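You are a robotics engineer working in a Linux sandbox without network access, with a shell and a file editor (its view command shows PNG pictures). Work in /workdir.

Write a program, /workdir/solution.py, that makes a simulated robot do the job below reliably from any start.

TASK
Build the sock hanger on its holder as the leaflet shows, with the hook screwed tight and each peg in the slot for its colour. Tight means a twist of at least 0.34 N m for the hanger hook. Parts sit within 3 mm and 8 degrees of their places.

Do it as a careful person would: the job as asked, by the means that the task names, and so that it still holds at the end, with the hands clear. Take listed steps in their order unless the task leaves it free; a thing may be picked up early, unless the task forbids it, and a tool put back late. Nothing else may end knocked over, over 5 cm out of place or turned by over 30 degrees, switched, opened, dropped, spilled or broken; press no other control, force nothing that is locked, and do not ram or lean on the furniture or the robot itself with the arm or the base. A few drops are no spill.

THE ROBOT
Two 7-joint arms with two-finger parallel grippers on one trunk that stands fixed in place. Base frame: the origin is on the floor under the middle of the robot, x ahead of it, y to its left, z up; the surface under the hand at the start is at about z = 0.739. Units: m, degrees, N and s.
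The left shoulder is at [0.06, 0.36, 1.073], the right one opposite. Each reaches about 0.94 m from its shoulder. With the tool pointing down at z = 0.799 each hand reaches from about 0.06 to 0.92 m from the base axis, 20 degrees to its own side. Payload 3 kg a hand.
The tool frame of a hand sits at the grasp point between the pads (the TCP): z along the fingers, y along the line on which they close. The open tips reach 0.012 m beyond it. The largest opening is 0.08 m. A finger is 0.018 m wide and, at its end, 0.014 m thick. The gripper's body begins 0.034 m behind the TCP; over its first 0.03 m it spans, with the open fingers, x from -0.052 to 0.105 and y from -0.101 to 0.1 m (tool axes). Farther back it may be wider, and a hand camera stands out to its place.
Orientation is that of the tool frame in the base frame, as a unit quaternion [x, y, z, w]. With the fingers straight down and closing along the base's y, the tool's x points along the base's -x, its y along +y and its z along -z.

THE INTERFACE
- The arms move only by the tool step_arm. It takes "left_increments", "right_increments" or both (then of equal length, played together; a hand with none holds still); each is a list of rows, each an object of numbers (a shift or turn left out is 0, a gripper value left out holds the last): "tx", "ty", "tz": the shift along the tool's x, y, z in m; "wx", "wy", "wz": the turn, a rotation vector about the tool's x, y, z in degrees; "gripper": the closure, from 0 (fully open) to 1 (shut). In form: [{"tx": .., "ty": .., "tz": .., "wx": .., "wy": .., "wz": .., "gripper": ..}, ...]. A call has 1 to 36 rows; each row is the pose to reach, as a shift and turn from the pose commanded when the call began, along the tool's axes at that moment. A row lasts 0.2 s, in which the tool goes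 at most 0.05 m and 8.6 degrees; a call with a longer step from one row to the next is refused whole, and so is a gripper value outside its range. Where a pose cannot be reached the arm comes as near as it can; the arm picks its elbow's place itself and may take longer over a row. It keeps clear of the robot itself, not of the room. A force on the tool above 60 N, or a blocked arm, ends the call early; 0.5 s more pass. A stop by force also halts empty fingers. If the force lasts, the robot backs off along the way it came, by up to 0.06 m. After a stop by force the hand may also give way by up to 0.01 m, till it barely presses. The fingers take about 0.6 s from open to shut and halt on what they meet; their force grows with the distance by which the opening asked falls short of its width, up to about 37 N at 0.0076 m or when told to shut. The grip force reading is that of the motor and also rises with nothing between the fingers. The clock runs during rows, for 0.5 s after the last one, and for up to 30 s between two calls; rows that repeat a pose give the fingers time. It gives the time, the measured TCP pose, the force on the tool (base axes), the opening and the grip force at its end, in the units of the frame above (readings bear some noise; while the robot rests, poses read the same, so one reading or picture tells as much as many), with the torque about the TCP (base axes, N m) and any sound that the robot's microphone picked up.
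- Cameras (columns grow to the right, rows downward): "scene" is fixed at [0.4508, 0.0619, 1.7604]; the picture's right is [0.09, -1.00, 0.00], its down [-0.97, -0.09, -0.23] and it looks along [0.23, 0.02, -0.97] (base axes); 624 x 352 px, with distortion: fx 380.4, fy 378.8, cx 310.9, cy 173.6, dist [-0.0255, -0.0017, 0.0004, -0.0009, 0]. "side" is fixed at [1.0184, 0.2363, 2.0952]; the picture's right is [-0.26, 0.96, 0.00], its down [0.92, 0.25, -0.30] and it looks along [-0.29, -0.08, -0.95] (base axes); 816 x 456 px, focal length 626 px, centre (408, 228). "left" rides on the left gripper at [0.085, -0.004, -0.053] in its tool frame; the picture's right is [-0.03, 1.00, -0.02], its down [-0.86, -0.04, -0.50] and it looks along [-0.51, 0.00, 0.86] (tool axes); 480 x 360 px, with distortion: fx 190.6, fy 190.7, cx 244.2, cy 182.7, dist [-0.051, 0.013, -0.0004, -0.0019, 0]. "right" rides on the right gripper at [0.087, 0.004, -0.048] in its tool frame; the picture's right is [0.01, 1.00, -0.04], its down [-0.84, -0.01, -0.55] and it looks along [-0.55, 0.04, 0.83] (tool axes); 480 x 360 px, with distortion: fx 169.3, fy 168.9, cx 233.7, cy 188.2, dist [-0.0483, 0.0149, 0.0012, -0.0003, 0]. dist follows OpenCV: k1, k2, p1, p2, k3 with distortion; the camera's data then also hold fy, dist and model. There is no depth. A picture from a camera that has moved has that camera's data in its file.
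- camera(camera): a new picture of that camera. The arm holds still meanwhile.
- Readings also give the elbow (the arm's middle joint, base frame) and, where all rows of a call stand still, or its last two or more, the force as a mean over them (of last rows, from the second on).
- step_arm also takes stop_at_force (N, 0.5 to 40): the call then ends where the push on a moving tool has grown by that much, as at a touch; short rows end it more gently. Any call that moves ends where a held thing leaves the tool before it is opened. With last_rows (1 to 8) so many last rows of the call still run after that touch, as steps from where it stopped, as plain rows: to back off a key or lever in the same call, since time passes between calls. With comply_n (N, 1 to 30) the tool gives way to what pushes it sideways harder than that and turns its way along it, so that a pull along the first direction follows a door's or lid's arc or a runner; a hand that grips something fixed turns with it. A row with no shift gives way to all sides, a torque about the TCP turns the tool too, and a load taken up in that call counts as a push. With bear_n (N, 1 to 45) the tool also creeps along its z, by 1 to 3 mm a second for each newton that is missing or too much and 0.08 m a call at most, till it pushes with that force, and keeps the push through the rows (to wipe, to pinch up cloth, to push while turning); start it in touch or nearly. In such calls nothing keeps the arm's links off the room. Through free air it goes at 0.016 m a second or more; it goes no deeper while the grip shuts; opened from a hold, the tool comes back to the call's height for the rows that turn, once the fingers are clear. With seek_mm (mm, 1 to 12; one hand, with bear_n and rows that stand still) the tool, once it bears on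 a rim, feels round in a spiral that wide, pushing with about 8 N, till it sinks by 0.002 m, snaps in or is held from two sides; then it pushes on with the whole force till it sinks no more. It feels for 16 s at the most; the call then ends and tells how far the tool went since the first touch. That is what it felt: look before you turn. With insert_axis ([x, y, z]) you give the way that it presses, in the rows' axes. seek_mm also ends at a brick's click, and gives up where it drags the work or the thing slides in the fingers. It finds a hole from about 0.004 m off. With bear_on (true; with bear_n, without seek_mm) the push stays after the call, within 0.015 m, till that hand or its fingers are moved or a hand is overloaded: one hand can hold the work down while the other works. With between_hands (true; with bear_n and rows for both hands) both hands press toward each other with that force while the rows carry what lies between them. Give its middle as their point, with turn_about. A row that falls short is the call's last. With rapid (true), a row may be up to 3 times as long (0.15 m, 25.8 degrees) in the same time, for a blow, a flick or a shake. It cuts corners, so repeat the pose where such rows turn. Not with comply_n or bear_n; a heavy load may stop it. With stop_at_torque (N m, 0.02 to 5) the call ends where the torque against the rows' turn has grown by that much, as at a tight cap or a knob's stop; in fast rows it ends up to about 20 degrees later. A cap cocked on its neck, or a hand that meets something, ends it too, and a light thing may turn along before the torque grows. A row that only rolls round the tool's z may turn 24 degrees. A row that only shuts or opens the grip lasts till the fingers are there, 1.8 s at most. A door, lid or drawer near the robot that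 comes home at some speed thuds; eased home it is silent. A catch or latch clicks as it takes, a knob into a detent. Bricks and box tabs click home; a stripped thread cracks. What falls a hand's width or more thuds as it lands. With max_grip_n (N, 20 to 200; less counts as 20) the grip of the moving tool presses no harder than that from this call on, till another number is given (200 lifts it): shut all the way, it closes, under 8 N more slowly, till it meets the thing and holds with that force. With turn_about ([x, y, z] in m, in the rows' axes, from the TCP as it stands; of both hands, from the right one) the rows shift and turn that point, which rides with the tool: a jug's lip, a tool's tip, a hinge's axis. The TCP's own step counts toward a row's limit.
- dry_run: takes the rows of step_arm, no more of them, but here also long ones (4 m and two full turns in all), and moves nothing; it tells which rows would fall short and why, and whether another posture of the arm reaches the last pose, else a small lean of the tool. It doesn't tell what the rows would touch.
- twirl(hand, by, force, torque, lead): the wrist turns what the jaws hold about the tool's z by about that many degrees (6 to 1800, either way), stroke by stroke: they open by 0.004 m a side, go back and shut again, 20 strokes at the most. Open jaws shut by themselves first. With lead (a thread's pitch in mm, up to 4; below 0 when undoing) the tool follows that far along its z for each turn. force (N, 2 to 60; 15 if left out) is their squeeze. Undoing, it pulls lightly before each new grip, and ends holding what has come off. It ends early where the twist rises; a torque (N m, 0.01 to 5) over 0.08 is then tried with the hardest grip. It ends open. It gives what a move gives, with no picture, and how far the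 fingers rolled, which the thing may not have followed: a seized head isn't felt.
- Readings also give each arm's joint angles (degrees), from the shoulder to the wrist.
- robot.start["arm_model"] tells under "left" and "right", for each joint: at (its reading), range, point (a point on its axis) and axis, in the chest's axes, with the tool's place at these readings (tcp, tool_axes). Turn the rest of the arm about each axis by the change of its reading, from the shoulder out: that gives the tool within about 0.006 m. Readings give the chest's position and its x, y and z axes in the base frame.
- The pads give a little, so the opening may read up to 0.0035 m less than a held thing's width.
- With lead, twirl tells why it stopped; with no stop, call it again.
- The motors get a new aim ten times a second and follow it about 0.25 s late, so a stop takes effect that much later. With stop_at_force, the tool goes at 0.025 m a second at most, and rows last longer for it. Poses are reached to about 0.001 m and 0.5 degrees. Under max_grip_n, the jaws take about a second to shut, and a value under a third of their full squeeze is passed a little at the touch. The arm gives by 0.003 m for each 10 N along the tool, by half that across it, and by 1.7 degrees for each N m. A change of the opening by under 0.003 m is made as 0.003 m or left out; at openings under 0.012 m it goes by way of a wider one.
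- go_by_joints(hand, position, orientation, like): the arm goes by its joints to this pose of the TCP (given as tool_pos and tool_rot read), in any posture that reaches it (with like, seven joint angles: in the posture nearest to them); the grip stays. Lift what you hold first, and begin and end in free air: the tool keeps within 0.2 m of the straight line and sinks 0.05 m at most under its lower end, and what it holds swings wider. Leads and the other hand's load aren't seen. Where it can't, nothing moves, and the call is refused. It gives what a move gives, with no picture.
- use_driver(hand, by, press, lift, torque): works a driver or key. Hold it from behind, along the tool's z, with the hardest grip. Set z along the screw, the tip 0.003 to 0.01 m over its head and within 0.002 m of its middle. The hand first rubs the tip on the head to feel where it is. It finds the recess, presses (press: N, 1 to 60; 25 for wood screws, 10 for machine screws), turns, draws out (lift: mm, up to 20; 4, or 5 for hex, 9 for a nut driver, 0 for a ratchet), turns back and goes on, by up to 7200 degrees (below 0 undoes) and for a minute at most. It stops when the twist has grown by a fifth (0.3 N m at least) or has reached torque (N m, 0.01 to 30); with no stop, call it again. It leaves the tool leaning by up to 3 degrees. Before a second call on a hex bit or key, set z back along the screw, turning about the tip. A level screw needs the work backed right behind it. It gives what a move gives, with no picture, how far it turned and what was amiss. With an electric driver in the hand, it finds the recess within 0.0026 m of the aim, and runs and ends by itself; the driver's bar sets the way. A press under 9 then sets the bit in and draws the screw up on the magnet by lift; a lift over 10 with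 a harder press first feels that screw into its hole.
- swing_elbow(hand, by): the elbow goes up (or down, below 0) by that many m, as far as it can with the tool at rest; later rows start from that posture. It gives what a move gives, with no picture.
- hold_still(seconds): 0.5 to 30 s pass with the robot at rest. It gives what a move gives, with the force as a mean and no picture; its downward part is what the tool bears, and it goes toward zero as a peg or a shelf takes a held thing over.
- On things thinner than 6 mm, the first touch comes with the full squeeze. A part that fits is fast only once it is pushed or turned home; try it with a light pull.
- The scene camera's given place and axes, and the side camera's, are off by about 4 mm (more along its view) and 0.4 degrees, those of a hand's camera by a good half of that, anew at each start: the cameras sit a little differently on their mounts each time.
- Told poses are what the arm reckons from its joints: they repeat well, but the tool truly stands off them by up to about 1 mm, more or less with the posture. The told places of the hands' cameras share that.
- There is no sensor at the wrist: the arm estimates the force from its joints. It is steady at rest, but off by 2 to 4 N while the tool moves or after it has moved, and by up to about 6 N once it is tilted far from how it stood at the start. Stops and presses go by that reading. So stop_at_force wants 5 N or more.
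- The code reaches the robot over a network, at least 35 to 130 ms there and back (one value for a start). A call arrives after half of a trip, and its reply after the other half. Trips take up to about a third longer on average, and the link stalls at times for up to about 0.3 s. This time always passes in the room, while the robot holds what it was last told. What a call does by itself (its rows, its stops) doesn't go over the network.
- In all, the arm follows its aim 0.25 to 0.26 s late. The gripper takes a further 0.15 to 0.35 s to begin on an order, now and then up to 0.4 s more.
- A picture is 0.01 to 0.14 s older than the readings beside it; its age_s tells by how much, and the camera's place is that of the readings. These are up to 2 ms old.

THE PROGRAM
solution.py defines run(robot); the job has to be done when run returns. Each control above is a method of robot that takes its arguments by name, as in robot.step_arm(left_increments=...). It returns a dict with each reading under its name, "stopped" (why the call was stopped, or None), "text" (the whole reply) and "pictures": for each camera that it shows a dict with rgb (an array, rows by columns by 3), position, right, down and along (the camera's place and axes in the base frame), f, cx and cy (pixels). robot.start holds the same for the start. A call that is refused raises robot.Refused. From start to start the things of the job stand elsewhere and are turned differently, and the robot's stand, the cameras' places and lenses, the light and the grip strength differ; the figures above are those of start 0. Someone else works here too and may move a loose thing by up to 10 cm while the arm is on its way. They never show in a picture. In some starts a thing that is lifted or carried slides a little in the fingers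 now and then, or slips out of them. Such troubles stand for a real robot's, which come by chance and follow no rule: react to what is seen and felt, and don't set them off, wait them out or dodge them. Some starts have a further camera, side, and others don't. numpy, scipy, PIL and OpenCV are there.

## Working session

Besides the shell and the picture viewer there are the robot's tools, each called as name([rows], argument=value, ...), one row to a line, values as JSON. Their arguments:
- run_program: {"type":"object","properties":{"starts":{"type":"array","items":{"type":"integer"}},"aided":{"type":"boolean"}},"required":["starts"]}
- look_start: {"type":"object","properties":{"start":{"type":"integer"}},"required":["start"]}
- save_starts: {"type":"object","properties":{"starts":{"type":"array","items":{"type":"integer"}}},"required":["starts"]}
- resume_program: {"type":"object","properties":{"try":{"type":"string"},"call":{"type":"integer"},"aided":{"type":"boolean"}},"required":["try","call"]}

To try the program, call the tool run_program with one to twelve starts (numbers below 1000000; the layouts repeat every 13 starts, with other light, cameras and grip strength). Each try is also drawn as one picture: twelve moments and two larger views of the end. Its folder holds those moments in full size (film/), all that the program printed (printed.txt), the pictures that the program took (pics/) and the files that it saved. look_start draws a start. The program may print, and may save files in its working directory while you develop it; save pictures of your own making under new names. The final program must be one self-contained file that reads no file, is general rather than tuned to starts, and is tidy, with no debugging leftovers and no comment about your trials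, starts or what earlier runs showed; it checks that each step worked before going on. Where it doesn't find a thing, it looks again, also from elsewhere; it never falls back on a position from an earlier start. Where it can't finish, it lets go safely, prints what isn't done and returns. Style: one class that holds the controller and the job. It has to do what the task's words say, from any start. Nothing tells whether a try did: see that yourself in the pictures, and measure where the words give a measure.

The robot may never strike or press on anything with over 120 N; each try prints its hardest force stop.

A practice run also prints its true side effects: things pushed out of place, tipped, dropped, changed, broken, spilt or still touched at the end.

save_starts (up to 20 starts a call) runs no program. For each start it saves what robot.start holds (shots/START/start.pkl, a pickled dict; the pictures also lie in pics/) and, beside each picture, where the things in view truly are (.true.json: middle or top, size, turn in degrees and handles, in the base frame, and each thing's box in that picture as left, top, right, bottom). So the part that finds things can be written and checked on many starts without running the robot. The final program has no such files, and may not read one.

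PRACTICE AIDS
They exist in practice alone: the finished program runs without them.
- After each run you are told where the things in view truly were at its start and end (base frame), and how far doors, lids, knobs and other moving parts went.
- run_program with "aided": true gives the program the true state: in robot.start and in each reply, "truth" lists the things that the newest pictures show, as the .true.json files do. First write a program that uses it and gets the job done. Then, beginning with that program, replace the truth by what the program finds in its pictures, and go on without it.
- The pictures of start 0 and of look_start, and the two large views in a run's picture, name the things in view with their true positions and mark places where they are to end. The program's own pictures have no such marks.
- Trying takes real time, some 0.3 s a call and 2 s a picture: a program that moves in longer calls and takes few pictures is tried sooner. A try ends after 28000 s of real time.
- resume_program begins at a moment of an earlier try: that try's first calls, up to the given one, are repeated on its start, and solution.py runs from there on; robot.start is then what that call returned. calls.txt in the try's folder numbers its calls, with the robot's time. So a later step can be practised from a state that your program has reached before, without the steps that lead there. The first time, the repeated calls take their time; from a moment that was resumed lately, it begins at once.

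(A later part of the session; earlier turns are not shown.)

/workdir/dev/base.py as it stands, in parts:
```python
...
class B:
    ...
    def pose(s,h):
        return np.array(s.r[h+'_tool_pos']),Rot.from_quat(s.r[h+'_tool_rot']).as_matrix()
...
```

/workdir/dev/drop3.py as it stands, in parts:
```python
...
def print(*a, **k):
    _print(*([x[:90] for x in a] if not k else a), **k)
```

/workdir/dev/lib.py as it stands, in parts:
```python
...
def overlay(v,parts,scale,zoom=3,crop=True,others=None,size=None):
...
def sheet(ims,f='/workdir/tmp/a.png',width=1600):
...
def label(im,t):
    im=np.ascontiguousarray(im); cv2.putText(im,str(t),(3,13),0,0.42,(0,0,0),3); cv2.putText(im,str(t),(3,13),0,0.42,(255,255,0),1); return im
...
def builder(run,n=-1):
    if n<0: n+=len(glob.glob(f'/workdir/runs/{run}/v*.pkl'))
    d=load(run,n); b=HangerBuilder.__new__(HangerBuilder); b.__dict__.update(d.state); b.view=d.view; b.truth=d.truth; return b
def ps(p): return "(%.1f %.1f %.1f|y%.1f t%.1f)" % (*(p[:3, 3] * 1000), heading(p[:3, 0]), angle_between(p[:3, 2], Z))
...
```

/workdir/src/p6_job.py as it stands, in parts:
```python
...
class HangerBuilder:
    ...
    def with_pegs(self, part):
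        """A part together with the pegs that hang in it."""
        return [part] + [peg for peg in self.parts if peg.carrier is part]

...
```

View /workdir/tmp/a.png

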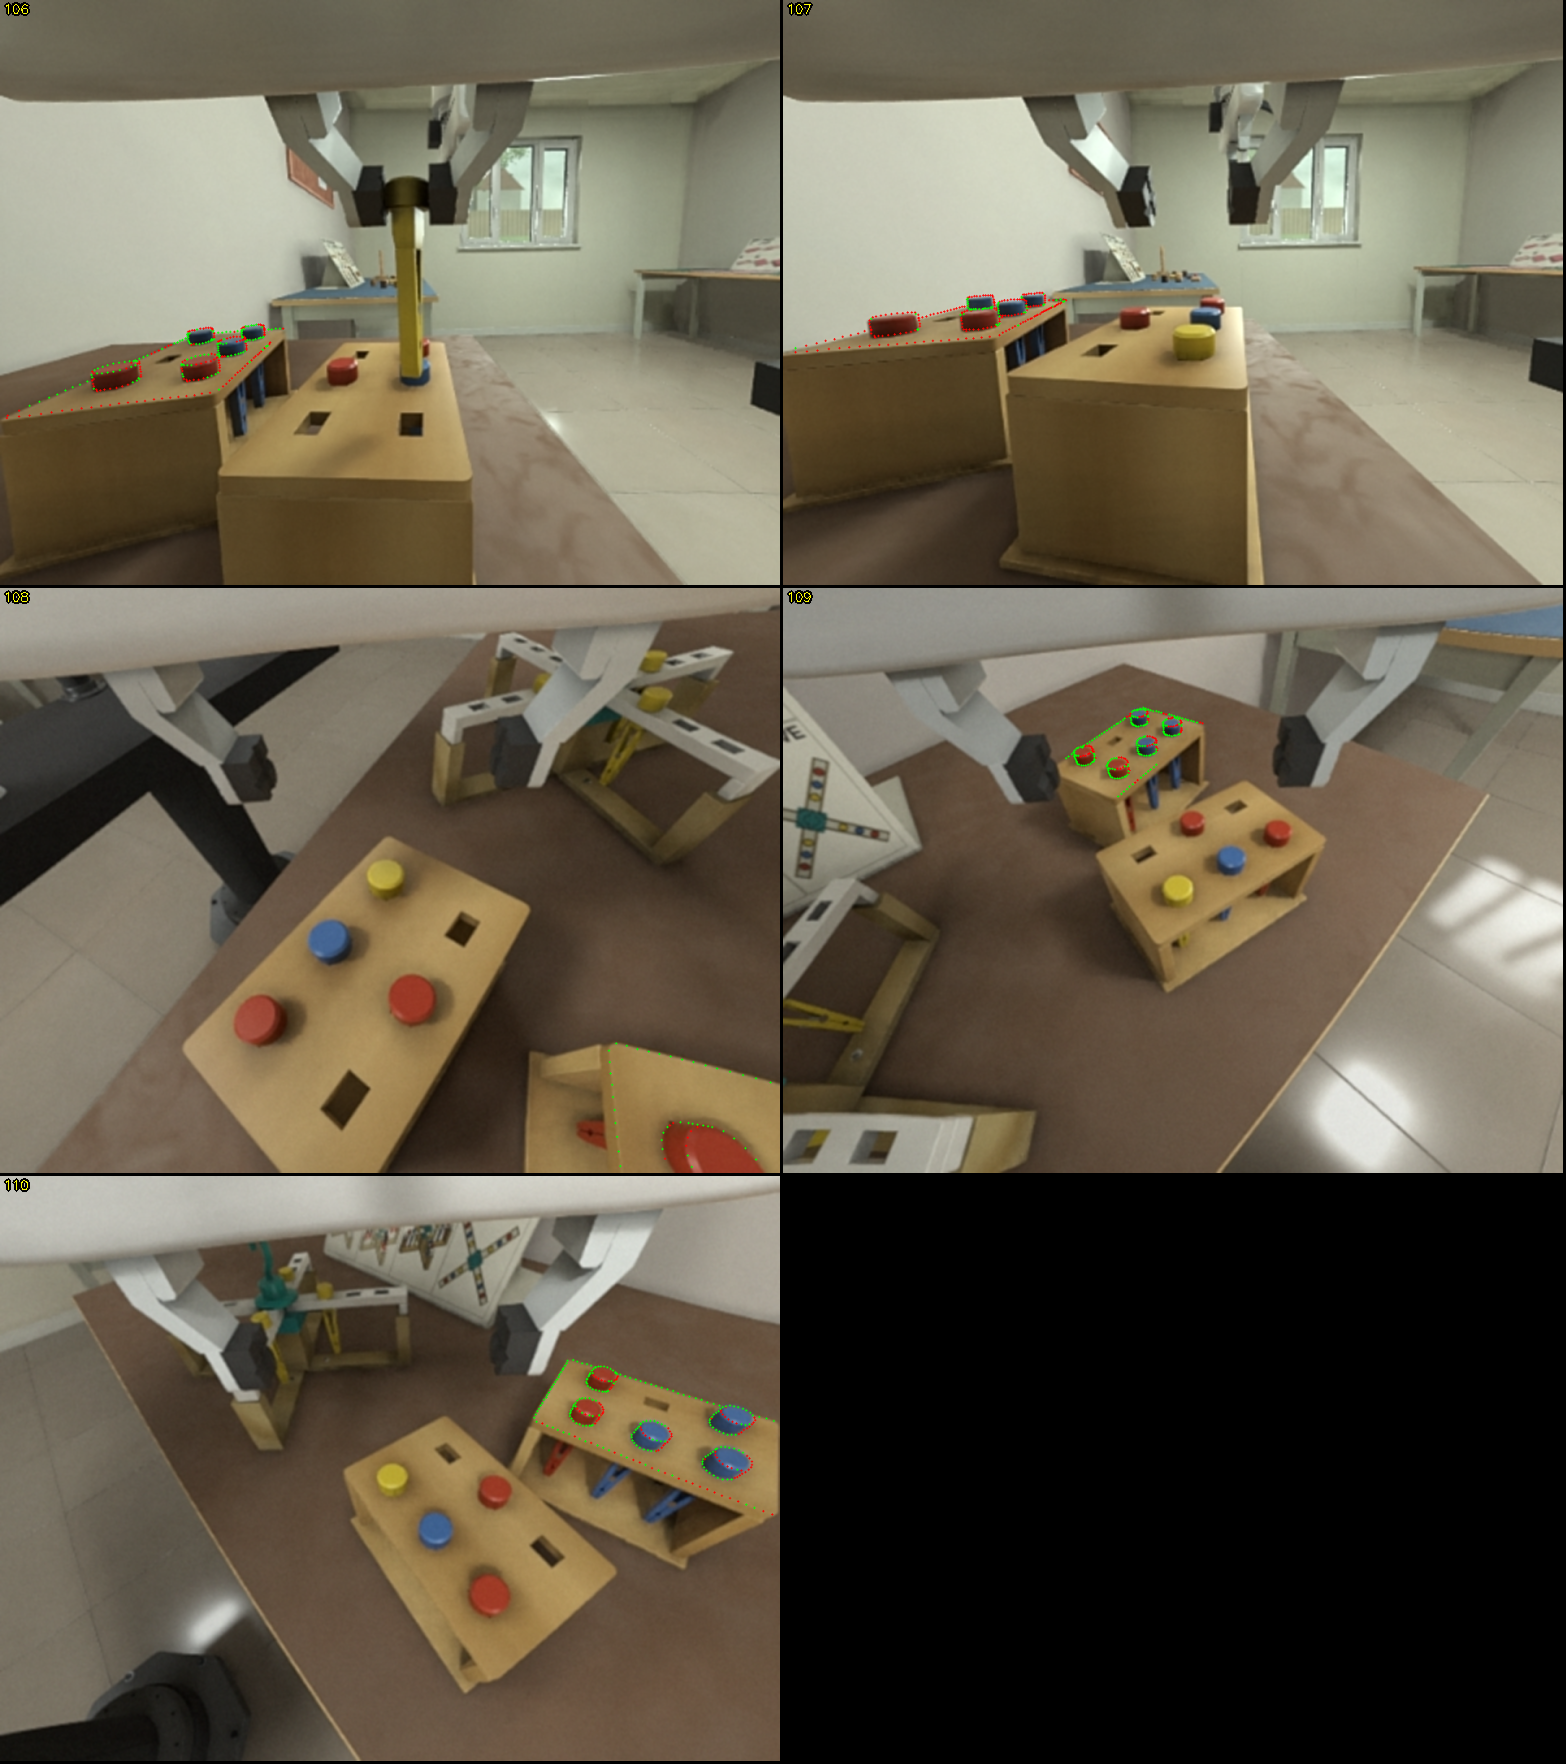

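```bash
cd /workdir/dev && rm -f ../tmp/a.png; OMP_NUM_THREADS=1 python - <<'E'
from lib import *
ims=[]
for n in (106,107,108,110):
    b=builder('042_start109',n)
    rack=[p for p in b.parts if p.kind=='rack' and p.pose[0,3]<0.7][0]
    if n in(106,108):
        for p in b.with_pegs(rack): print(n,p.kind,p.colour,ps(p.pose))
    ims.append(label(overlay(b.view,b.with_pegs(rack),b.scale,zoom=2,crop=True,others=b.parts,size=500),n))
sheet(ims)
E
grep -n "refit rack" ../runs/042_start109/log.txt | sed -n 1,22p | cut -c1-170
```

```text
106 rack None (674.1 -311.7 748.0|y84.5 t0.0)
106 peg red (647.9 -351.8 824.0|y84.5 t0.0)
106 peg red (696.2 -313.9 824.0|y84.5 t0.0)
106 peg blue (652.0 -309.6 824.0|y84.5 t0.0)
108 rack None (674.3 -310.1 748.0|y84.4 t0.0)
108 peg red (648.1 -350.1 824.0|y84.4 t0.0)
108 peg red (696.4 -312.3 824.0|y84.4 t0.0)
108 peg blue (652.3 -307.9 824.0|y84.4 t0.0)
108 peg yellow (656.3 -265.7 824.0|y84.4 t0.0)
759:        refit rack 0.91 n321 /1 d [-0.1  0.1 -0. ] [ 0.  -0.  -0.1] (674.2 -209.8 748.0|y84.5 t0.0) 
821:        refit rack 0.84 n255 /1 d [ 0.8 -0.9 -0. ] [ 0.  -0.  -0.2] (674.9 -210.7 748.0|y84.3 t0.0) 
884:        refit rack 0.86 n294 /1 d [ 0.2 -0.6 -0. ] [ 0.  0. -0.] (802.1 -266.9 748.0|y99.1 t0.0) 
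973:        refit rack 0.82 n215 /1 d [-0.7 -0.6 -0. ] [ 0. -0.  0.] (674.2 -211.3 748.0|y84.3 t0.0) 
1049:      refit rack 0.90 n282 /30 d [ 17.2 -98.9  -0. ] [0. 0. 0.] (819.3 -365.8 748.0|y99.1 t0.0) 
1115:      refit rack 0.88 n195 /30 d [  -0.1 -100.4   -0. ] [0.  0.  0.1] (674.1 -311.7 748.0|y84.5 t0.0) 
1717:        refit rack 0.83 n181 /1 d [ 0.3  1.7 -0. ] [ 0.   0.  -0.1] (674.3 -310.1 748.0|y84.4 t0.0) 
1737:        refit rack 0.43 n67 /1 d [0. 0. 0.] [0. 0. 0.] (674.3 -310.1 748.0|y84.4 t0.0) 
1756:        refit rack 0.34 n93 /1 d [0. 0. 0.] [0. 0. 0.] (674.3 -310.1 748.0|y84.4 t0.0) 
1771:        refit rack 0.42 n199 /1 d [0. 0. 0.] [0. 0. 0.] (674.3 -310.1 748.0|y84.4 t0.0) 
1834:        refit rack 0.40 n108 /1 d [0. 0. 0.] [0. 0. 0.] (674.3 -310.1 748.0|y84.4 t0.0) 
1849:        refit rack 0.41 n197 /1 d [0. 0. 0.] [0. 0. 0.] (674.3 -310.1 748.0|y84.4 t0.0) 
1912:        refit rack 0.39 n105 /1 d [0. 0. 0.] [0. 0. 0.] (674.3 -310.1 748.0|y84.4 t0.0) 
1927:        refit rack 0.41 n198 /1 d [0. 0. 0.] [0. 0. 0.] (674.3 -310.1 748.0|y84.4 t0.0) 
1990:        refit rack 0.38 n102 /1 d [0. 0. 0.] [0. 0. 0.] (674.3 -310.1 748.0|y84.4 t0.0) 
2005:        refit rack 0.42 n204 /1 d [0. 0. 0.] [0. 0. 0.] (674.3 -310.1 748.0|y84.4 t0.0) 
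2068:        refit rack 0.37 n99 /1 d [0. 0. 0.] [0. 0. 0.] (674.3 -310.1 748.0|y84.4 t0.0) 
2083:        refit rack 0.41 n197 /1 d [0. 0. 0.] [0. 0. 0.] (674.3 -310.1 748.0|y84.4 t0.0) 
2146:        refit rack 0.36 n98 /1 d [0. 0. 0.] [0. 0. 0.] (674.3 -310.1 748.0|y84.4 t0.0) 
2161:        refit rack 0.43 n206 /1 d [0. 0. 0.] [0. 0. 0.] (674.3 -310.1 748.0|y84.4 t0.0) 
2224:        refit rack 0.37 n100 /1 d [0. 0. 0.] [0. 0. 0.] (674.3 -310.1 748.0|y84.4 t0.0) 
2239:        refit rack 0.40 n193 /1 d [0. 0. 0.] [0. 0. 0.] (674.3 -310.1 748.0|y84.4 t0.0) 
```

View /workdir/tmp/a.png

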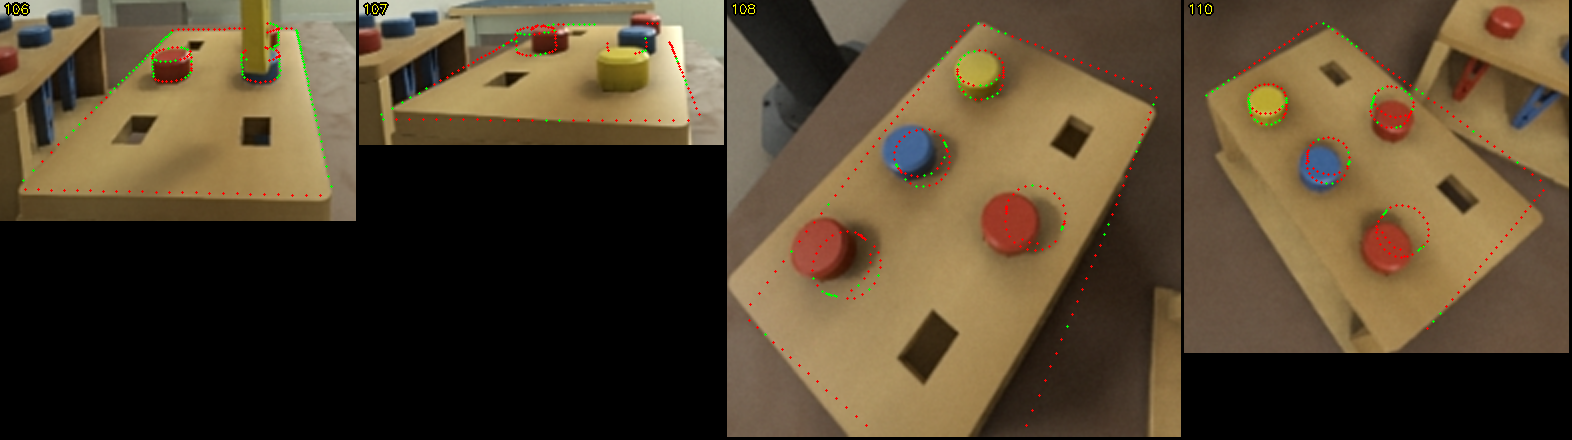

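```bash
cd /workdir && cat src/p4_find.py
```

```text
# ---------------------------------------------------------------------- finding things

def white_balance(pictures):
    pixels = np.vstack([rgb[::2, ::2].reshape(-1, 3) for rgb in pictures]).astype(np.float32)
    pixels = pixels[pixels.max(1) < 250]
    white = np.median(pixels[pixels.min(1) >= np.percentile(pixels.min(1), 96)], axis=0)
    return white.mean() / white


def ramp(values, zero, one):
    return np.clip((values - zero) / (one - zero), 0, 1)


def colour_match(rgb, colour):
    """How well white-balanced pixels match a colour of the kit, from 0 to 1."""
    red, green, blue = np.moveaxis(np.log(rgb + 4), -1, 0)
    if colour == "teal":
        return ramp(green - red, 0.1, 0.35) * ramp(blue - green, 0.22, 0.12) * ramp(blue - green, -0.5, -0.3)
    if colour == "blue":
        return ramp(blue - red, 0.1, 0.35) * ramp(blue - green, 0.08, 0.2)
    if colour == "red":
        return ramp(red - green, 0.55, 0.8)
    if colour == "yellow":
        return ramp(green - blue, 0.5, 0.75) * ramp(red - green, 0.36, 0.22)
    return ramp(rgb.min(-1) / (rgb.max(-1) + 1), 0.62, 0.8)


def colour_map(view, colour, table):
    rgb = cv2.GaussianBlur(np.float32(view.rgb * view.balance), (0, 0), 0.6)
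    match = colour_match(rgb, colour)
    pixels, shown = project(view, level_grid(table, 0.02)[8:-10])
    if shown.any():
        ground = np.median(sample(rgb, pixels)[shown], axis=0)
        if colour == "white":
            match *= ramp(rgb.min(-1) / ground.min(), 1.15, 1.6)
        elif colour_match(ground, colour) > 0.1:
            match *= ramp(rgb.max(-1) / ground.max(), 1.15, 1.5)
    return match.astype(np.float32)


def level_grid(height, cell):
    x, y = np.meshgrid(*(np.arange(low, high, cell) for low, high in AREA.T), indexing="ij")
    return np.stack([x, y, np.full_like(x, height)], -1)


def edge_field(views, height, cell):
    """Edge directions on a level plane, as doubled-angle vectors averaged over the views."""
    grid = level_grid(height, cell)
    total, count = np.zeros(grid.shape[:2] + (2,), np.float32), np.full(grid.shape[:2], 0.05, np.float32)
    for view in views:
        pixels, shown = project(view, grid)
        flat = np.log(sample(view.rgb, pixels) + np.float32(20))
        dx, dy = (cv2.Sobel(flat, -1, *order) / 8 for order in ((0, 1), (1, 0)))
        field = np.stack([(dx * dx - dy * dy).sum(-1), 2 * (dx * dy).sum(-1)], -1)
        weight = shown * unit(camera_of(view)[:3, 3] - grid)[..., 2] ** 6
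        total += field * (weight / ((dx * dx + dy * dy).sum(-1) + 0.04 ** 2))[..., None]
        count += weight
    return cv2.GaussianBlur(total / count[..., None], (0, 0), 1.2)


def search_upright(body, views, table, scale, count, cell=2 * MM):
    """The likeliest poses of parts that stand on the table, by their level edges: (score, pose)."""
    points, tangents = [], []
    for part in body:
        shape = model(part.kind)
        on_top = shape.normals_a[:, 2] + shape.normals_b[:, 2] > 0.9
        points.append(apply(part.pose, scale * (shape.points + shape.radii[:, None]
                                                * (shape.normals_a + shape.normals_b))[on_top]))
        tangents.append(shape.tangents[on_top])
    points, tangents = np.vstack(points), np.vstack(tangents)
    upper = points[:, 2] > (points[:, 2].min() + points[:, 2].max()) / 2
    layers = [(layer, edge_field(views, table + points[layer, 2].mean(), cell)) for layer in (upper, ~upper)]
    half = int(np.linalg.norm(points[:, :2], axis=1).max() / cell) + 2
    yaws = np.arange(0, 360 / SYMMETRY[body[0].kind], 200 / half)
    scores = np.zeros((len(yaws),) + layers[0][1].shape[:2], np.float32)
    for (number, yaw), (layer, field) in product(enumerate(yaws), layers):
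        cells = np.round(apply(turn(Z, yaw), points[layer])[:, :2] / cell).astype(int) + half
        doubled = 2 * (np.arctan2(tangents[layer, 1], tangents[layer, 0]) + np.radians(yaw + 90))
        for channel, values in enumerate((np.cos(doubled), np.sin(doubled))):
            kernel = np.zeros((2 * half + 1,) * 2, np.float32)
            np.add.at(kernel, tuple(cells.T), values / len(points))
            scores[number] += cv2.filter2D(field[..., channel], -1, kernel, borderType=cv2.BORDER_CONSTANT)
    best, found = scores.max(0), []
    for _ in range(count):
        i, j = np.unravel_index(best.argmax(), best.shape)
        place = np.r_[AREA[0] + cell * np.array([i, j]), table]
        found.append((best[i, j], shift(place) @ turn(Z, yaws[scores[:, i, j].argmax()])))
        best[max(i - 12, 0):i + 13, max(j - 12, 0):j + 13] = -1
    return found


def silhouette(kind, pose, view, scale):
    """The part's filled outline in a picture, cropped, with the crop's first pixel."""
    shape = model(kind)
    pixels = project(view, apply(pose, scale * shape.corners))[0].clip(-200, 1000)
    corner = np.floor(pixels.min(0)).astype(int)
    mask = np.zeros(np.ceil(pixels.max(0) - corner).astype(int)[::-1] + 1, np.uint8)
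    for piece in np.split(np.int32(16 * (pixels - corner)), shape.piece_ends):
        cv2.fillConvexPoly(mask, cv2.convexHull(piece), 1, shift=4)
    return mask, corner


def crop(image, corner, size):
    """A window of an image, zero where it lies outside."""
    return cv2.warpAffine(image, np.float32([[1, 0, -corner[0]], [0, 1, -corner[1]]]),
                          (int(size[0]), int(size[1])), flags=cv2.INTER_NEAREST)


def evidence(view, colour, table, scale, known):
    """Per pixel: 1 where the colour shows, -1 where it doesn't, 0 where known things cover it."""
    match = 2 * colour_map(view, colour, table) - 1
    for part in known:
        if project(view, apply(part.pose, scale * model(part.kind).corners))[1].any():
            mask, corner = silhouette(part.kind, part.pose, view, scale)
            covered = cv2.dilate(crop(mask, -corner, match.shape[::-1]), np.ones((3, 3))) > 0
            may_show = part.kind in ("holder", "rack") or part.colour not in (colour, None)
            match[covered] = match[covered].clip(-0.1, 1 if may_show else 0)
    for box in grown(finger_boxes(view.opening), 3 * MM) if view.tool is not None else ():
        pixels = project(view, apply(view.tool, list(product(*box.T))))[0]
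        cv2.fillConvexPoly(match, cv2.convexHull(np.int32(pixels)), 0)
    return match


def patches(view, match, table, smallest, largest):
    """The patches of a colour on the table whose areas (mm^2) are in range: (promise, place)."""
    _, labels, stats, centres = cv2.connectedComponentsWithStats(np.uint8(match > 0.2))
    places = on_level(view, centres, table + 0.015)
    local = apply(inverse(camera_of(view)), places)
    areas = stats[:, 4] * (local[:, 2] / MM / view.focal[0]) ** 2 * unit(local)[:, 2]
    inside = (places[:, :2] > AREA[0]).all(1) & (places[:, :2] < AREA[1]).all(1)
    whole = (stats[:, :2] > 0).all(1) & (stats[:, :2] + stats[:, 2:4] < match.shape[::-1]).all(1)
    promises = whole + np.bincount(labels.ravel(), match.ravel()) / stats[:, 4] * areas / (areas + 2 * smallest)
    return [(promises[n], places[n]) for n in range(1, len(areas)) if inside[n] and smallest < areas[n] < largest]


def silhouette_score(part, views, matches, scale):
    """The evidence under the part's outline, and the outline's area. An arm's shaded sides may not look white."""
    score = area = 0
    for view, match in zip(views, matches):
        mask, corner = silhouette(part.kind, part.pose, view, scale)
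        under = crop(match, corner, mask.shape[::-1]).clip(-0.35 if part.kind == "arm" else -1) * mask
        score, area = score + under.sum(), area + np.abs(under).sum()
    return score, max(area, 1)


def guesses(kind, view, match, place, table, scale, count):
    """The resting poses near a place whose outlines cover the evidence best."""
    margin = int(0.05 * view.focal[0] / np.linalg.norm(camera_of(view)[:3, 3] - place))
    found = []
    for rest, yaw in product(rests(kind), range(0, 360, 6 if kind == "arm" else 12)):
        part = new_part(kind, shift([*place[:2], table]) @ turn(Z, yaw) @ scaled(rest, scale))
        mask, corner = silhouette(kind, part.pose, view, scale)
        window = crop(match, corner - margin, np.array(mask.shape[::-1]) + 2 * margin)
        _, score, _, at = cv2.minMaxLoc(cv2.matchTemplate(window, np.float32(mask), cv2.TM_CCORR))
        middle = middle_of(part, scale)
        moved = on_level(view, project(view, middle)[0] + at - margin, middle[2])[0]
        found.append((score, shift(moved - middle) @ part.pose))
    return unlike_poses(kind, [pose for _, pose in sorted(found, key=lambda entry: -entry[0])], 40, count)


def unlike_poses(kind, poses, angle, count):
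    """The first so many poses that are turned from each other by more than an angle."""
    chosen = []
    for pose in poses:
        if len(chosen) < count and all(gap(twin, other)[1] > angle for twin in twins(kind, pose) for other in chosen):
            chosen.append(pose)
    return chosen


def twins(kind, pose):
    """The poses in which a part looks the same."""
    return [pose @ turn(Z, 360 * n / SYMMETRY[kind]) for n in range(SYMMETRY[kind])]


def look_alikes(part):
    """Poses that a fit can mistake for one another: an arm slid along itself or turned end for end."""
    slides = product((0, 180), (0, -6, 6, -13, 13, -19, 19)) if part.kind == "arm" else [(0, 0)]
    return [part.pose @ turn(Z, yaw) @ shift(x * MM * X) for yaw, x in slides]


def best_match(candidates, views, matches, table, scale, known, tumbled=False):
    """Fits each of the guessed parts to the pictures, and gives the one that explains them best."""
    heights = relief(known, table, scale)[1]
    for part in candidates:
        lean = 8 if tumbled or part.kind == "hook" else 0
        fit([part], views, scale, (10, 10, 5 if tumbled else 0.3, lean, lean, 10), (5, 4, 3), known)
        result = fit([part], views, scale, (3, 3, 1, lean, lean, 5), (3, 2, 2), known)
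        score, area = silhouette_score(part, views, matches, scale)
        part.share = result.share * (result.count > 30 and lowest_of(part, scale) > table - 5 * MM)
        part.cover = score / area
        floats = depth_in(heights, apply(part.pose, scale * part_points(part.kind))).max() < -5 * MM
        likelihood = 0.4 if floats else 1.2 if is_upright(part) else 1
        part.merit = max(score, 0) * part.share * (result.count if tumbled else part.share) * likelihood
    return max(candidates, key=lambda part: part.merit)


def identify(kinds, views, matches, place, table, scale, known):
    """The part that best explains the patch at a place, or None."""
    best = best_match([new_part(kind, pose) for kind in kinds for view, match in zip(views[:2], matches)
                       for pose in guesses(kind, view, match, place, table, scale, 6)], views, matches, table, scale, known)
    best = best_match([new_part(best.kind, pose) for pose in look_alikes(best)], views, matches, table, scale, known)
    if best.share < 0.55 or best.cover < 0.3:
        return None
    if is_upright(best):
        best.pose = levelled(shift((table - best.pose[2, 3]) * Z) @ best.pose)
    return best


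def find_loose(kinds, colour, views, table, scale, known):
    """Looks for loose parts of one colour, at most one for each entry of kinds."""
    kinds, found, tried = list(kinds), [], []
    while kinds:
        matches = {id(view): evidence(view, colour, table, scale, known + found) for view in views}
        seeds = [seed for view in views
                 for seed in patches(view, matches[id(view)], table, 450, 14000)]
        part = None
        for _, place in sorted(seeds, key=lambda seed: -seed[0]):
            if sum(np.linalg.norm(place - other) < 0.03 for other in tried) > 1 or len(tried) > 20:
                continue
            chosen = best_views(views, place, known, scale)
            shown = [matches[id(view)] for view in chosen]
            there = [crop(match, project(view, place)[0] - 12, (25, 25)).max() > 0.5 for view, match in zip(chosen, shown)]
            if np.mean(there) > 0.6:
                part = identify(sorted(set(kinds)), chosen, shown, place, table, scale, known + found)
                if part is not None:
                    break
                tried.append(place)
        if part is None:
            break
        part.colour = colour
        found.append(part)
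        kinds.remove(part.kind)
    return found


def votes_for(points, views, matches):
    """How many pictures show the colour at each point; one that shows another colour counts twice against it."""
    votes = 0
    for view, match in zip(views, matches):
        pixels, shown = project(view, points)
        votes += shown * sample(np.minimum(match, 2 * match), pixels)
    return votes


def slender(votes, cell):
    """Votes on a grid, less those for a volume far thicker than an arm, which a pale floor gives."""
    return votes - 2 * ndimage.gaussian_filter(votes.clip(-2, 3), 0.024 / cell).clip(0)


def colour_spots(colour, views, near, ground, scale, known):
    """Places on or over the ground where several pictures show a colour that known things don't explain."""
    matches = [evidence(view, colour, near[2], scale, known) for view in views]
    for view, match in zip(views, matches):
        if colour == "white" and match.max() > 0:
            match[match > 0] *= depth_in(ground, on_level(view, np.argwhere(match > 0)[:, ::-1], near[2]) * (1, 1, 0))
    grid = np.array([level_grid(near[2] + z * MM, 6 * MM) for z in range(6, 125, 7)])
    votes = votes_for(grid, views, matches)
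    votes = slender(votes, 6 * MM) if colour == "white" else votes
    mass = ndimage.gaussian_filter((votes - 1).clip(0, 2), 2)
    promises, places = mass * (mass > 0.005) / (0.15 + np.linalg.norm(grid - near, axis=-1)), []
    while promises.any() and len(places) < 12:
        places.append(grid[np.unravel_index(promises.argmax(), promises.shape)])
        promises[np.linalg.norm((grid - places[-1]) * (1, 1, 0.5), axis=-1) < 0.07] = 0
    return places


def tumbled_guesses(kind, views, matches, place, table, scale):
    """Poses of any tilt near a place in which a part keeps within the colour in all pictures, by random climbs."""
    cell, random = 3 * MM, np.random.default_rng(len(views))
    corner = np.r_[place[:2] - 50 * cell, table - 2 * cell]
    grid = corner + cell * np.moveaxis(np.indices((101, 101, 64)), 0, -1)
    votes = votes_for(grid, views, matches)
    votes = slender(votes, cell) if kind == "arm" else votes
    votes = ndimage.gaussian_filter(np.where(grid[..., 2] < table, -2, votes.clip(-2)), 0.7)
    points = scale * inner_points(kind)

    def scores_of(turns, middles):
        cells = np.int32((points @ turns.transpose(0, 2, 1) + middles[:, None] - corner) / cell + 0.5)
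        return votes[tuple(cells.clip(0, np.array(votes.shape) - 1).T)].mean(0)

    chances = np.exp(2 * votes - (np.linalg.norm(grid - place, axis=-1) / 0.05) ** 2).ravel()
    middles = random.choice(grid.reshape(-1, 3), 3000, p=chances / chances.sum())
    turns = Rotation.from_quat(random.normal(size=(3000, 4))).as_matrix()
    scores = scores_of(turns, middles)
    for size in np.geomspace(1, 0.1, 70):
        new_turns = Rotation.from_rotvec(random.normal(0, 0.4 * size, middles.shape)).as_matrix() @ turns
        new_middles = middles + random.normal(0, 0.008 * size, middles.shape)
        new_scores = scores_of(new_turns, new_middles)
        better = new_scores > scores
        turns[better], middles[better], scores[better] = new_turns[better], new_middles[better], new_scores[better]
        best = np.argsort(-scores)[:int(0.97 * len(scores))]
        turns, middles, scores = turns[best], middles[best], scores[best]
    poses = [shift(middle) @ turn(rotation_of(axes)) @ shift(-scale * model(kind).middle) for axes, middle in zip(turns, middles)]
    return unlike_poses(kind, poses, 20, 30)


def find_tumbled(part, views, place, table, scale, known):
    """The pose of a part that lies near a place in whatever way and on whatever thing, or None."""
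    def best_of(poses):
        return best_match([new_part(part.kind, pose) for pose in poses], views, matches, table, scale, known, tumbled=True)

    matches = [evidence(view, part.colour, table, scale, known) for view in views]
    middle = scale * MM * np.mean(SPINE[part.kind], axis=0)
    axis, yaws = (X, (0, 180)) if part.kind == "arm" else (Z, (0,))
    resting = [pose for view, match in zip(views, matches) for pose in guesses(part.kind, view, match, place, table, scale, 3)]
    resting += [pose for rack in known if (rack.kind, part.kind) == ("rack", "peg")
                for pose in rack_places(rack.pose, scale) if np.linalg.norm(pose[:3, 3] - place) < 0.05]
    best = best_of(resting + tumbled_guesses(part.kind, views, matches, place, table, scale))
    for step in (30, 90):
        best = best_of(best.pose @ shift(middle) @ turn(axis, roll) @ turn(Z, yaw) @ shift(-middle)
                       for roll, yaw in product(range(0, 360, step), yaws))
        best = best_of(look_alikes(best))
    if best.share < 0.6 or best.cover < 0.35:
        return None
    return levelled(best.pose) if is_upright(best) else best.pose


def holder_guesses(views):
    starts = [start for lift in (-0.008, 0, 0.008) for start in search_upright(
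        [new_part("holder", np.eye(4))], views, TABLE_HEIGHT + lift, 1.0, 2)]
    return [pose for _, pose in sorted(starts, key=lambda start: -start[0])[:3]]


def fit_holder(poses, views):
    """The holder fitted from the best of some guessed poses, with the kit's scale and the cameras' mounts."""
    results = []
    for pose in poses:
        holder = new_part("holder", pose)
        mounts = {hand: np.eye(4) for hand in HANDS}
        copies = [Record(**{**vars(view), "mount": mounts[view.hand]}) for view in views]
        result = fit([holder], copies, 1.0, (10, 10, 10, 0, 0, 5), (7, 6, 5, 4, 3, 3, 2, 2, 2), calibrate=True)
        results.append(Record(holder=holder, mounts=mounts, **vars(result)))
    return max(results, key=lambda result: result.share)


def rack_places(rack_pose, scale):
    return [rack_pose @ shift(scale * MM * np.array([i * SIZE.rack_pitch, j * SIZE.rack_row, SIZE.rack_top]))
            for i, j in product((-1, 0, 1), (-0.5, 0.5))]


def find_racks(views, table, scale):
    """Up to two racks, each followed by its six pegs."""
    def loaded(pose):
        rack = new_part("rack", pose)
        return [rack] + [new_part("peg", place, carrier=rack) for place in rack_places(pose, scale)]

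    matches = []
    for _, pose in search_upright(loaded(np.eye(4)), views, table, scale, 5):
        chosen = best_views(views, apply(pose, 0.06 * Z), [], scale)
        for trial in (loaded(pose @ shift(n * scale * MM * SIZE.rack_pitch * X)) for n in (-1, 0, 1)):
            matches.append((fit(trial, chosen, scale, (5, 5, 0, 0, 0, 4), (6, 4, 3, 2, 2)).share, trial[0].pose))
    poses = [pose for share, pose in sorted(matches, key=lambda match: -match[0]) if share > 0.55]
    poses = poses[:1] + [pose for pose in poses if gap(pose, poses[0])[0] > 0.095][:1]
    return [part for pose in poses for part in loaded(pose)]


def measure_held(part, view, scale, others):
    """The pose in the tool of a part between the fingers; it may have slid or turned on the pads."""
    best = 0.45, part.pose
    for x, z, pitch in sorted(product((0, -6, 6), (0, -4, 5, 10), (0, -10, 10, -20, 20)), key=np.linalg.norm):
        trial = new_part(part.kind, view.tool @ shift(MM * (x * X + z * Z)) @ turn(Y, pitch) @ inverse(view.tool) @ part.pose)
        result = fit([trial], [view], scale, (1.5, 0.5, 1.5, 0.05, 3, 0.1), (6, 4, 3, 2, 2), others, view.tool)
        if result.share > best[0] + 0.05:
            best = result.share, trial.pose
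        if best[0] > 0.7:
            break
    return inverse(view.tool) @ best[1]


def best_sheet(poses, views, matches, scale):
    """The pose of the leaflet in which it is most plainly white inside its outline and not outside: (score, pose)."""
    half = SIZE.sheet_width / 2
    across = np.linspace(12 - half, half - 12, 9)
    sides = list(product((-1, 1), (4, 8, 12)))
    inside = [(0, y, 10) for y in across] + [(0, side * (half - off), 7 * off) for side, off in sides]
    outside = [(0, y, -12) for y in across] + [(0, side * (half + off), 4 * off) for side, off in sides]
    points = placed(np.array(poses), scale * MM * np.array(inside + outside))
    total, count = 0, 0.5
    for view, match in zip(views, matches):
        pixels, shown = project(view, points)
        total, count = total + shown * sample(match, pixels), count + shown
    scores = (total / count) @ np.repeat((1, -1), len(inside)) / (2 * len(inside))
    return scores.max(), poses[scores.argmax()]


def find_leaflet(views, table, scale, known):
    """The leaflet, found as a white sheet that stands on the table, or None. Its pose also holds its size."""
    lean = turn(Y, SIZE.sheet_lean)
    matches = [evidence(view, "white", table, scale, known) for view in views]
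    _, pose = best_sheet([shift((x, y, table)) @ turned for turned in [turn(Z, yaw) @ lean for yaw in range(-18, 19, 3)]
                          for x in np.arange(0.76, 1.14, 0.01) for y in np.arange(-0.4, 0.5, 0.015)], views, matches, 1.0)
    changes = product((0, -5, 5), range(-60, 61, 4), (0, -1.5, 1.5, -3, 3), np.arange(0.86, 1.28, 0.015))
    score, pose = best_sheet([levelled(pose) @ shift(MM * (x * X + y * Y)) @ turn(Z, yaw) @ lean @ np.diag([size] * 3 + [1])
                              for x, y, yaw, size in changes], views, matches, scale)
    leaflet = new_part("leaflet", pose)
    fit([leaflet], views, scale, (20, 3, 0, 0, 0, 4), (6, 5, 4, 3, 2), known, levelled(pose))
    return leaflet if score > 0.3 else None


def table_top(parts, centre, scale):
    """A map of where the table surely is: between the things that stand on it, and to the sides of its centre."""
    points = [apply(part.pose, scale * model(part.kind).points) for part in parts] + [centre + TABLE_SIDES]
    ground = np.zeros(np.int32(cells_of(AREA[1])), np.uint8)
    return cv2.fillConvexPoly(ground, cv2.convexHull(np.int32(cells_of(np.vstack(points))[:, ::-1])), 1)


def colour_at(views, point):
    """The white-balanced colour of a point, or None; of the views that show it, those with the least glare count."""
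    patch = point + 2 * MM * np.array([X, Y, -X, -Y, 0 * X])
    samples = [np.median(sample(view.rgb, project(view, patch)[0]), axis=0) * view.balance
               for view in views if in_sight(view, patch, [], 1.0).all()]
    samples.sort(key=lambda rgb: np.ptp(tint_of(rgb)))
    return np.median(samples[len(samples) // 2:], axis=0) if samples else None


def tint_of(rgb):
    logs = np.log(np.asarray(rgb) + 4.0)
    return logs - logs.mean(-1, keepdims=True)


def nearest_colour(rgb):
    """The peg colour that a sample shows, or None if it is too pale."""
    strength, name = max((tint_of(rgb) @ unit(tint), name) for name, tint in PEG_TINTS.items())
    return name if strength > 0.15 else None


def share_out_colours(samples):
    """Names the colours of samples that hold equally many of each peg colour."""
    tints = tint_of(samples)
    names = list(PEG_TINTS) * (len(samples) // len(PEG_TINTS))
    wanted = np.array([PEG_TINTS[name] for name in names])
    costs = np.linalg.norm((tints - tints.mean(0))[:, None] - (wanted - wanted.mean(0)), axis=-1) ** 2
    return [names[n] for n in linear_sum_assignment(costs)[1]]


def read_plan(view, leaflet):
    """The pegs' colours from the hub outward in the leaflet's view from above, or None."""
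    sideways, upward = np.meshgrid(np.arange(-110, 111), np.arange(-55, 76))
    sheet = PLAN_VIEW + MM * np.stack([0 * upward, sideways, upward], -1)
    flat = np.float32(sample(view.rgb, project(view, apply(leaflet.pose, sheet))[0]))
    tints = tint_of(flat) - np.median(tint_of(flat[:, 70:150]), axis=(0, 1))
    teal = cv2.GaussianBlur(tints[..., 1] - tints[..., 0], (0, 0), 6) * (np.abs(sideways) < 45) * (np.abs(upward) < 20)
    hub = np.array(np.unravel_index(teal.argmax(), teal.shape)[::-1])
    diagonals = unit(list(product((-1, 1), repeat=2)))
    radii = (SIZE.hub_hole_at - SIZE.tenon_at + SIZE.slot_first + SIZE.slot_pitch * np.arange(3))[:, None, None]
    tints, readings = cv2.GaussianBlur(np.float32(tints), (0, 0), 1.5), []
    for size, order in product(np.arange(0.34, 0.45, 0.005), permutations(PEG_TINTS)):
        dots = sample(tints, hub + size * radii * diagonals).mean(1)
        wanted = np.array([PEG_TINTS[name] for name in order])
        readings.append((np.sum(dots * unit(wanted - wanted.mean(0))), order))
    score, order = max(readings)
    return order if teal.max() > 0.2 and score > 0.2 else None
```

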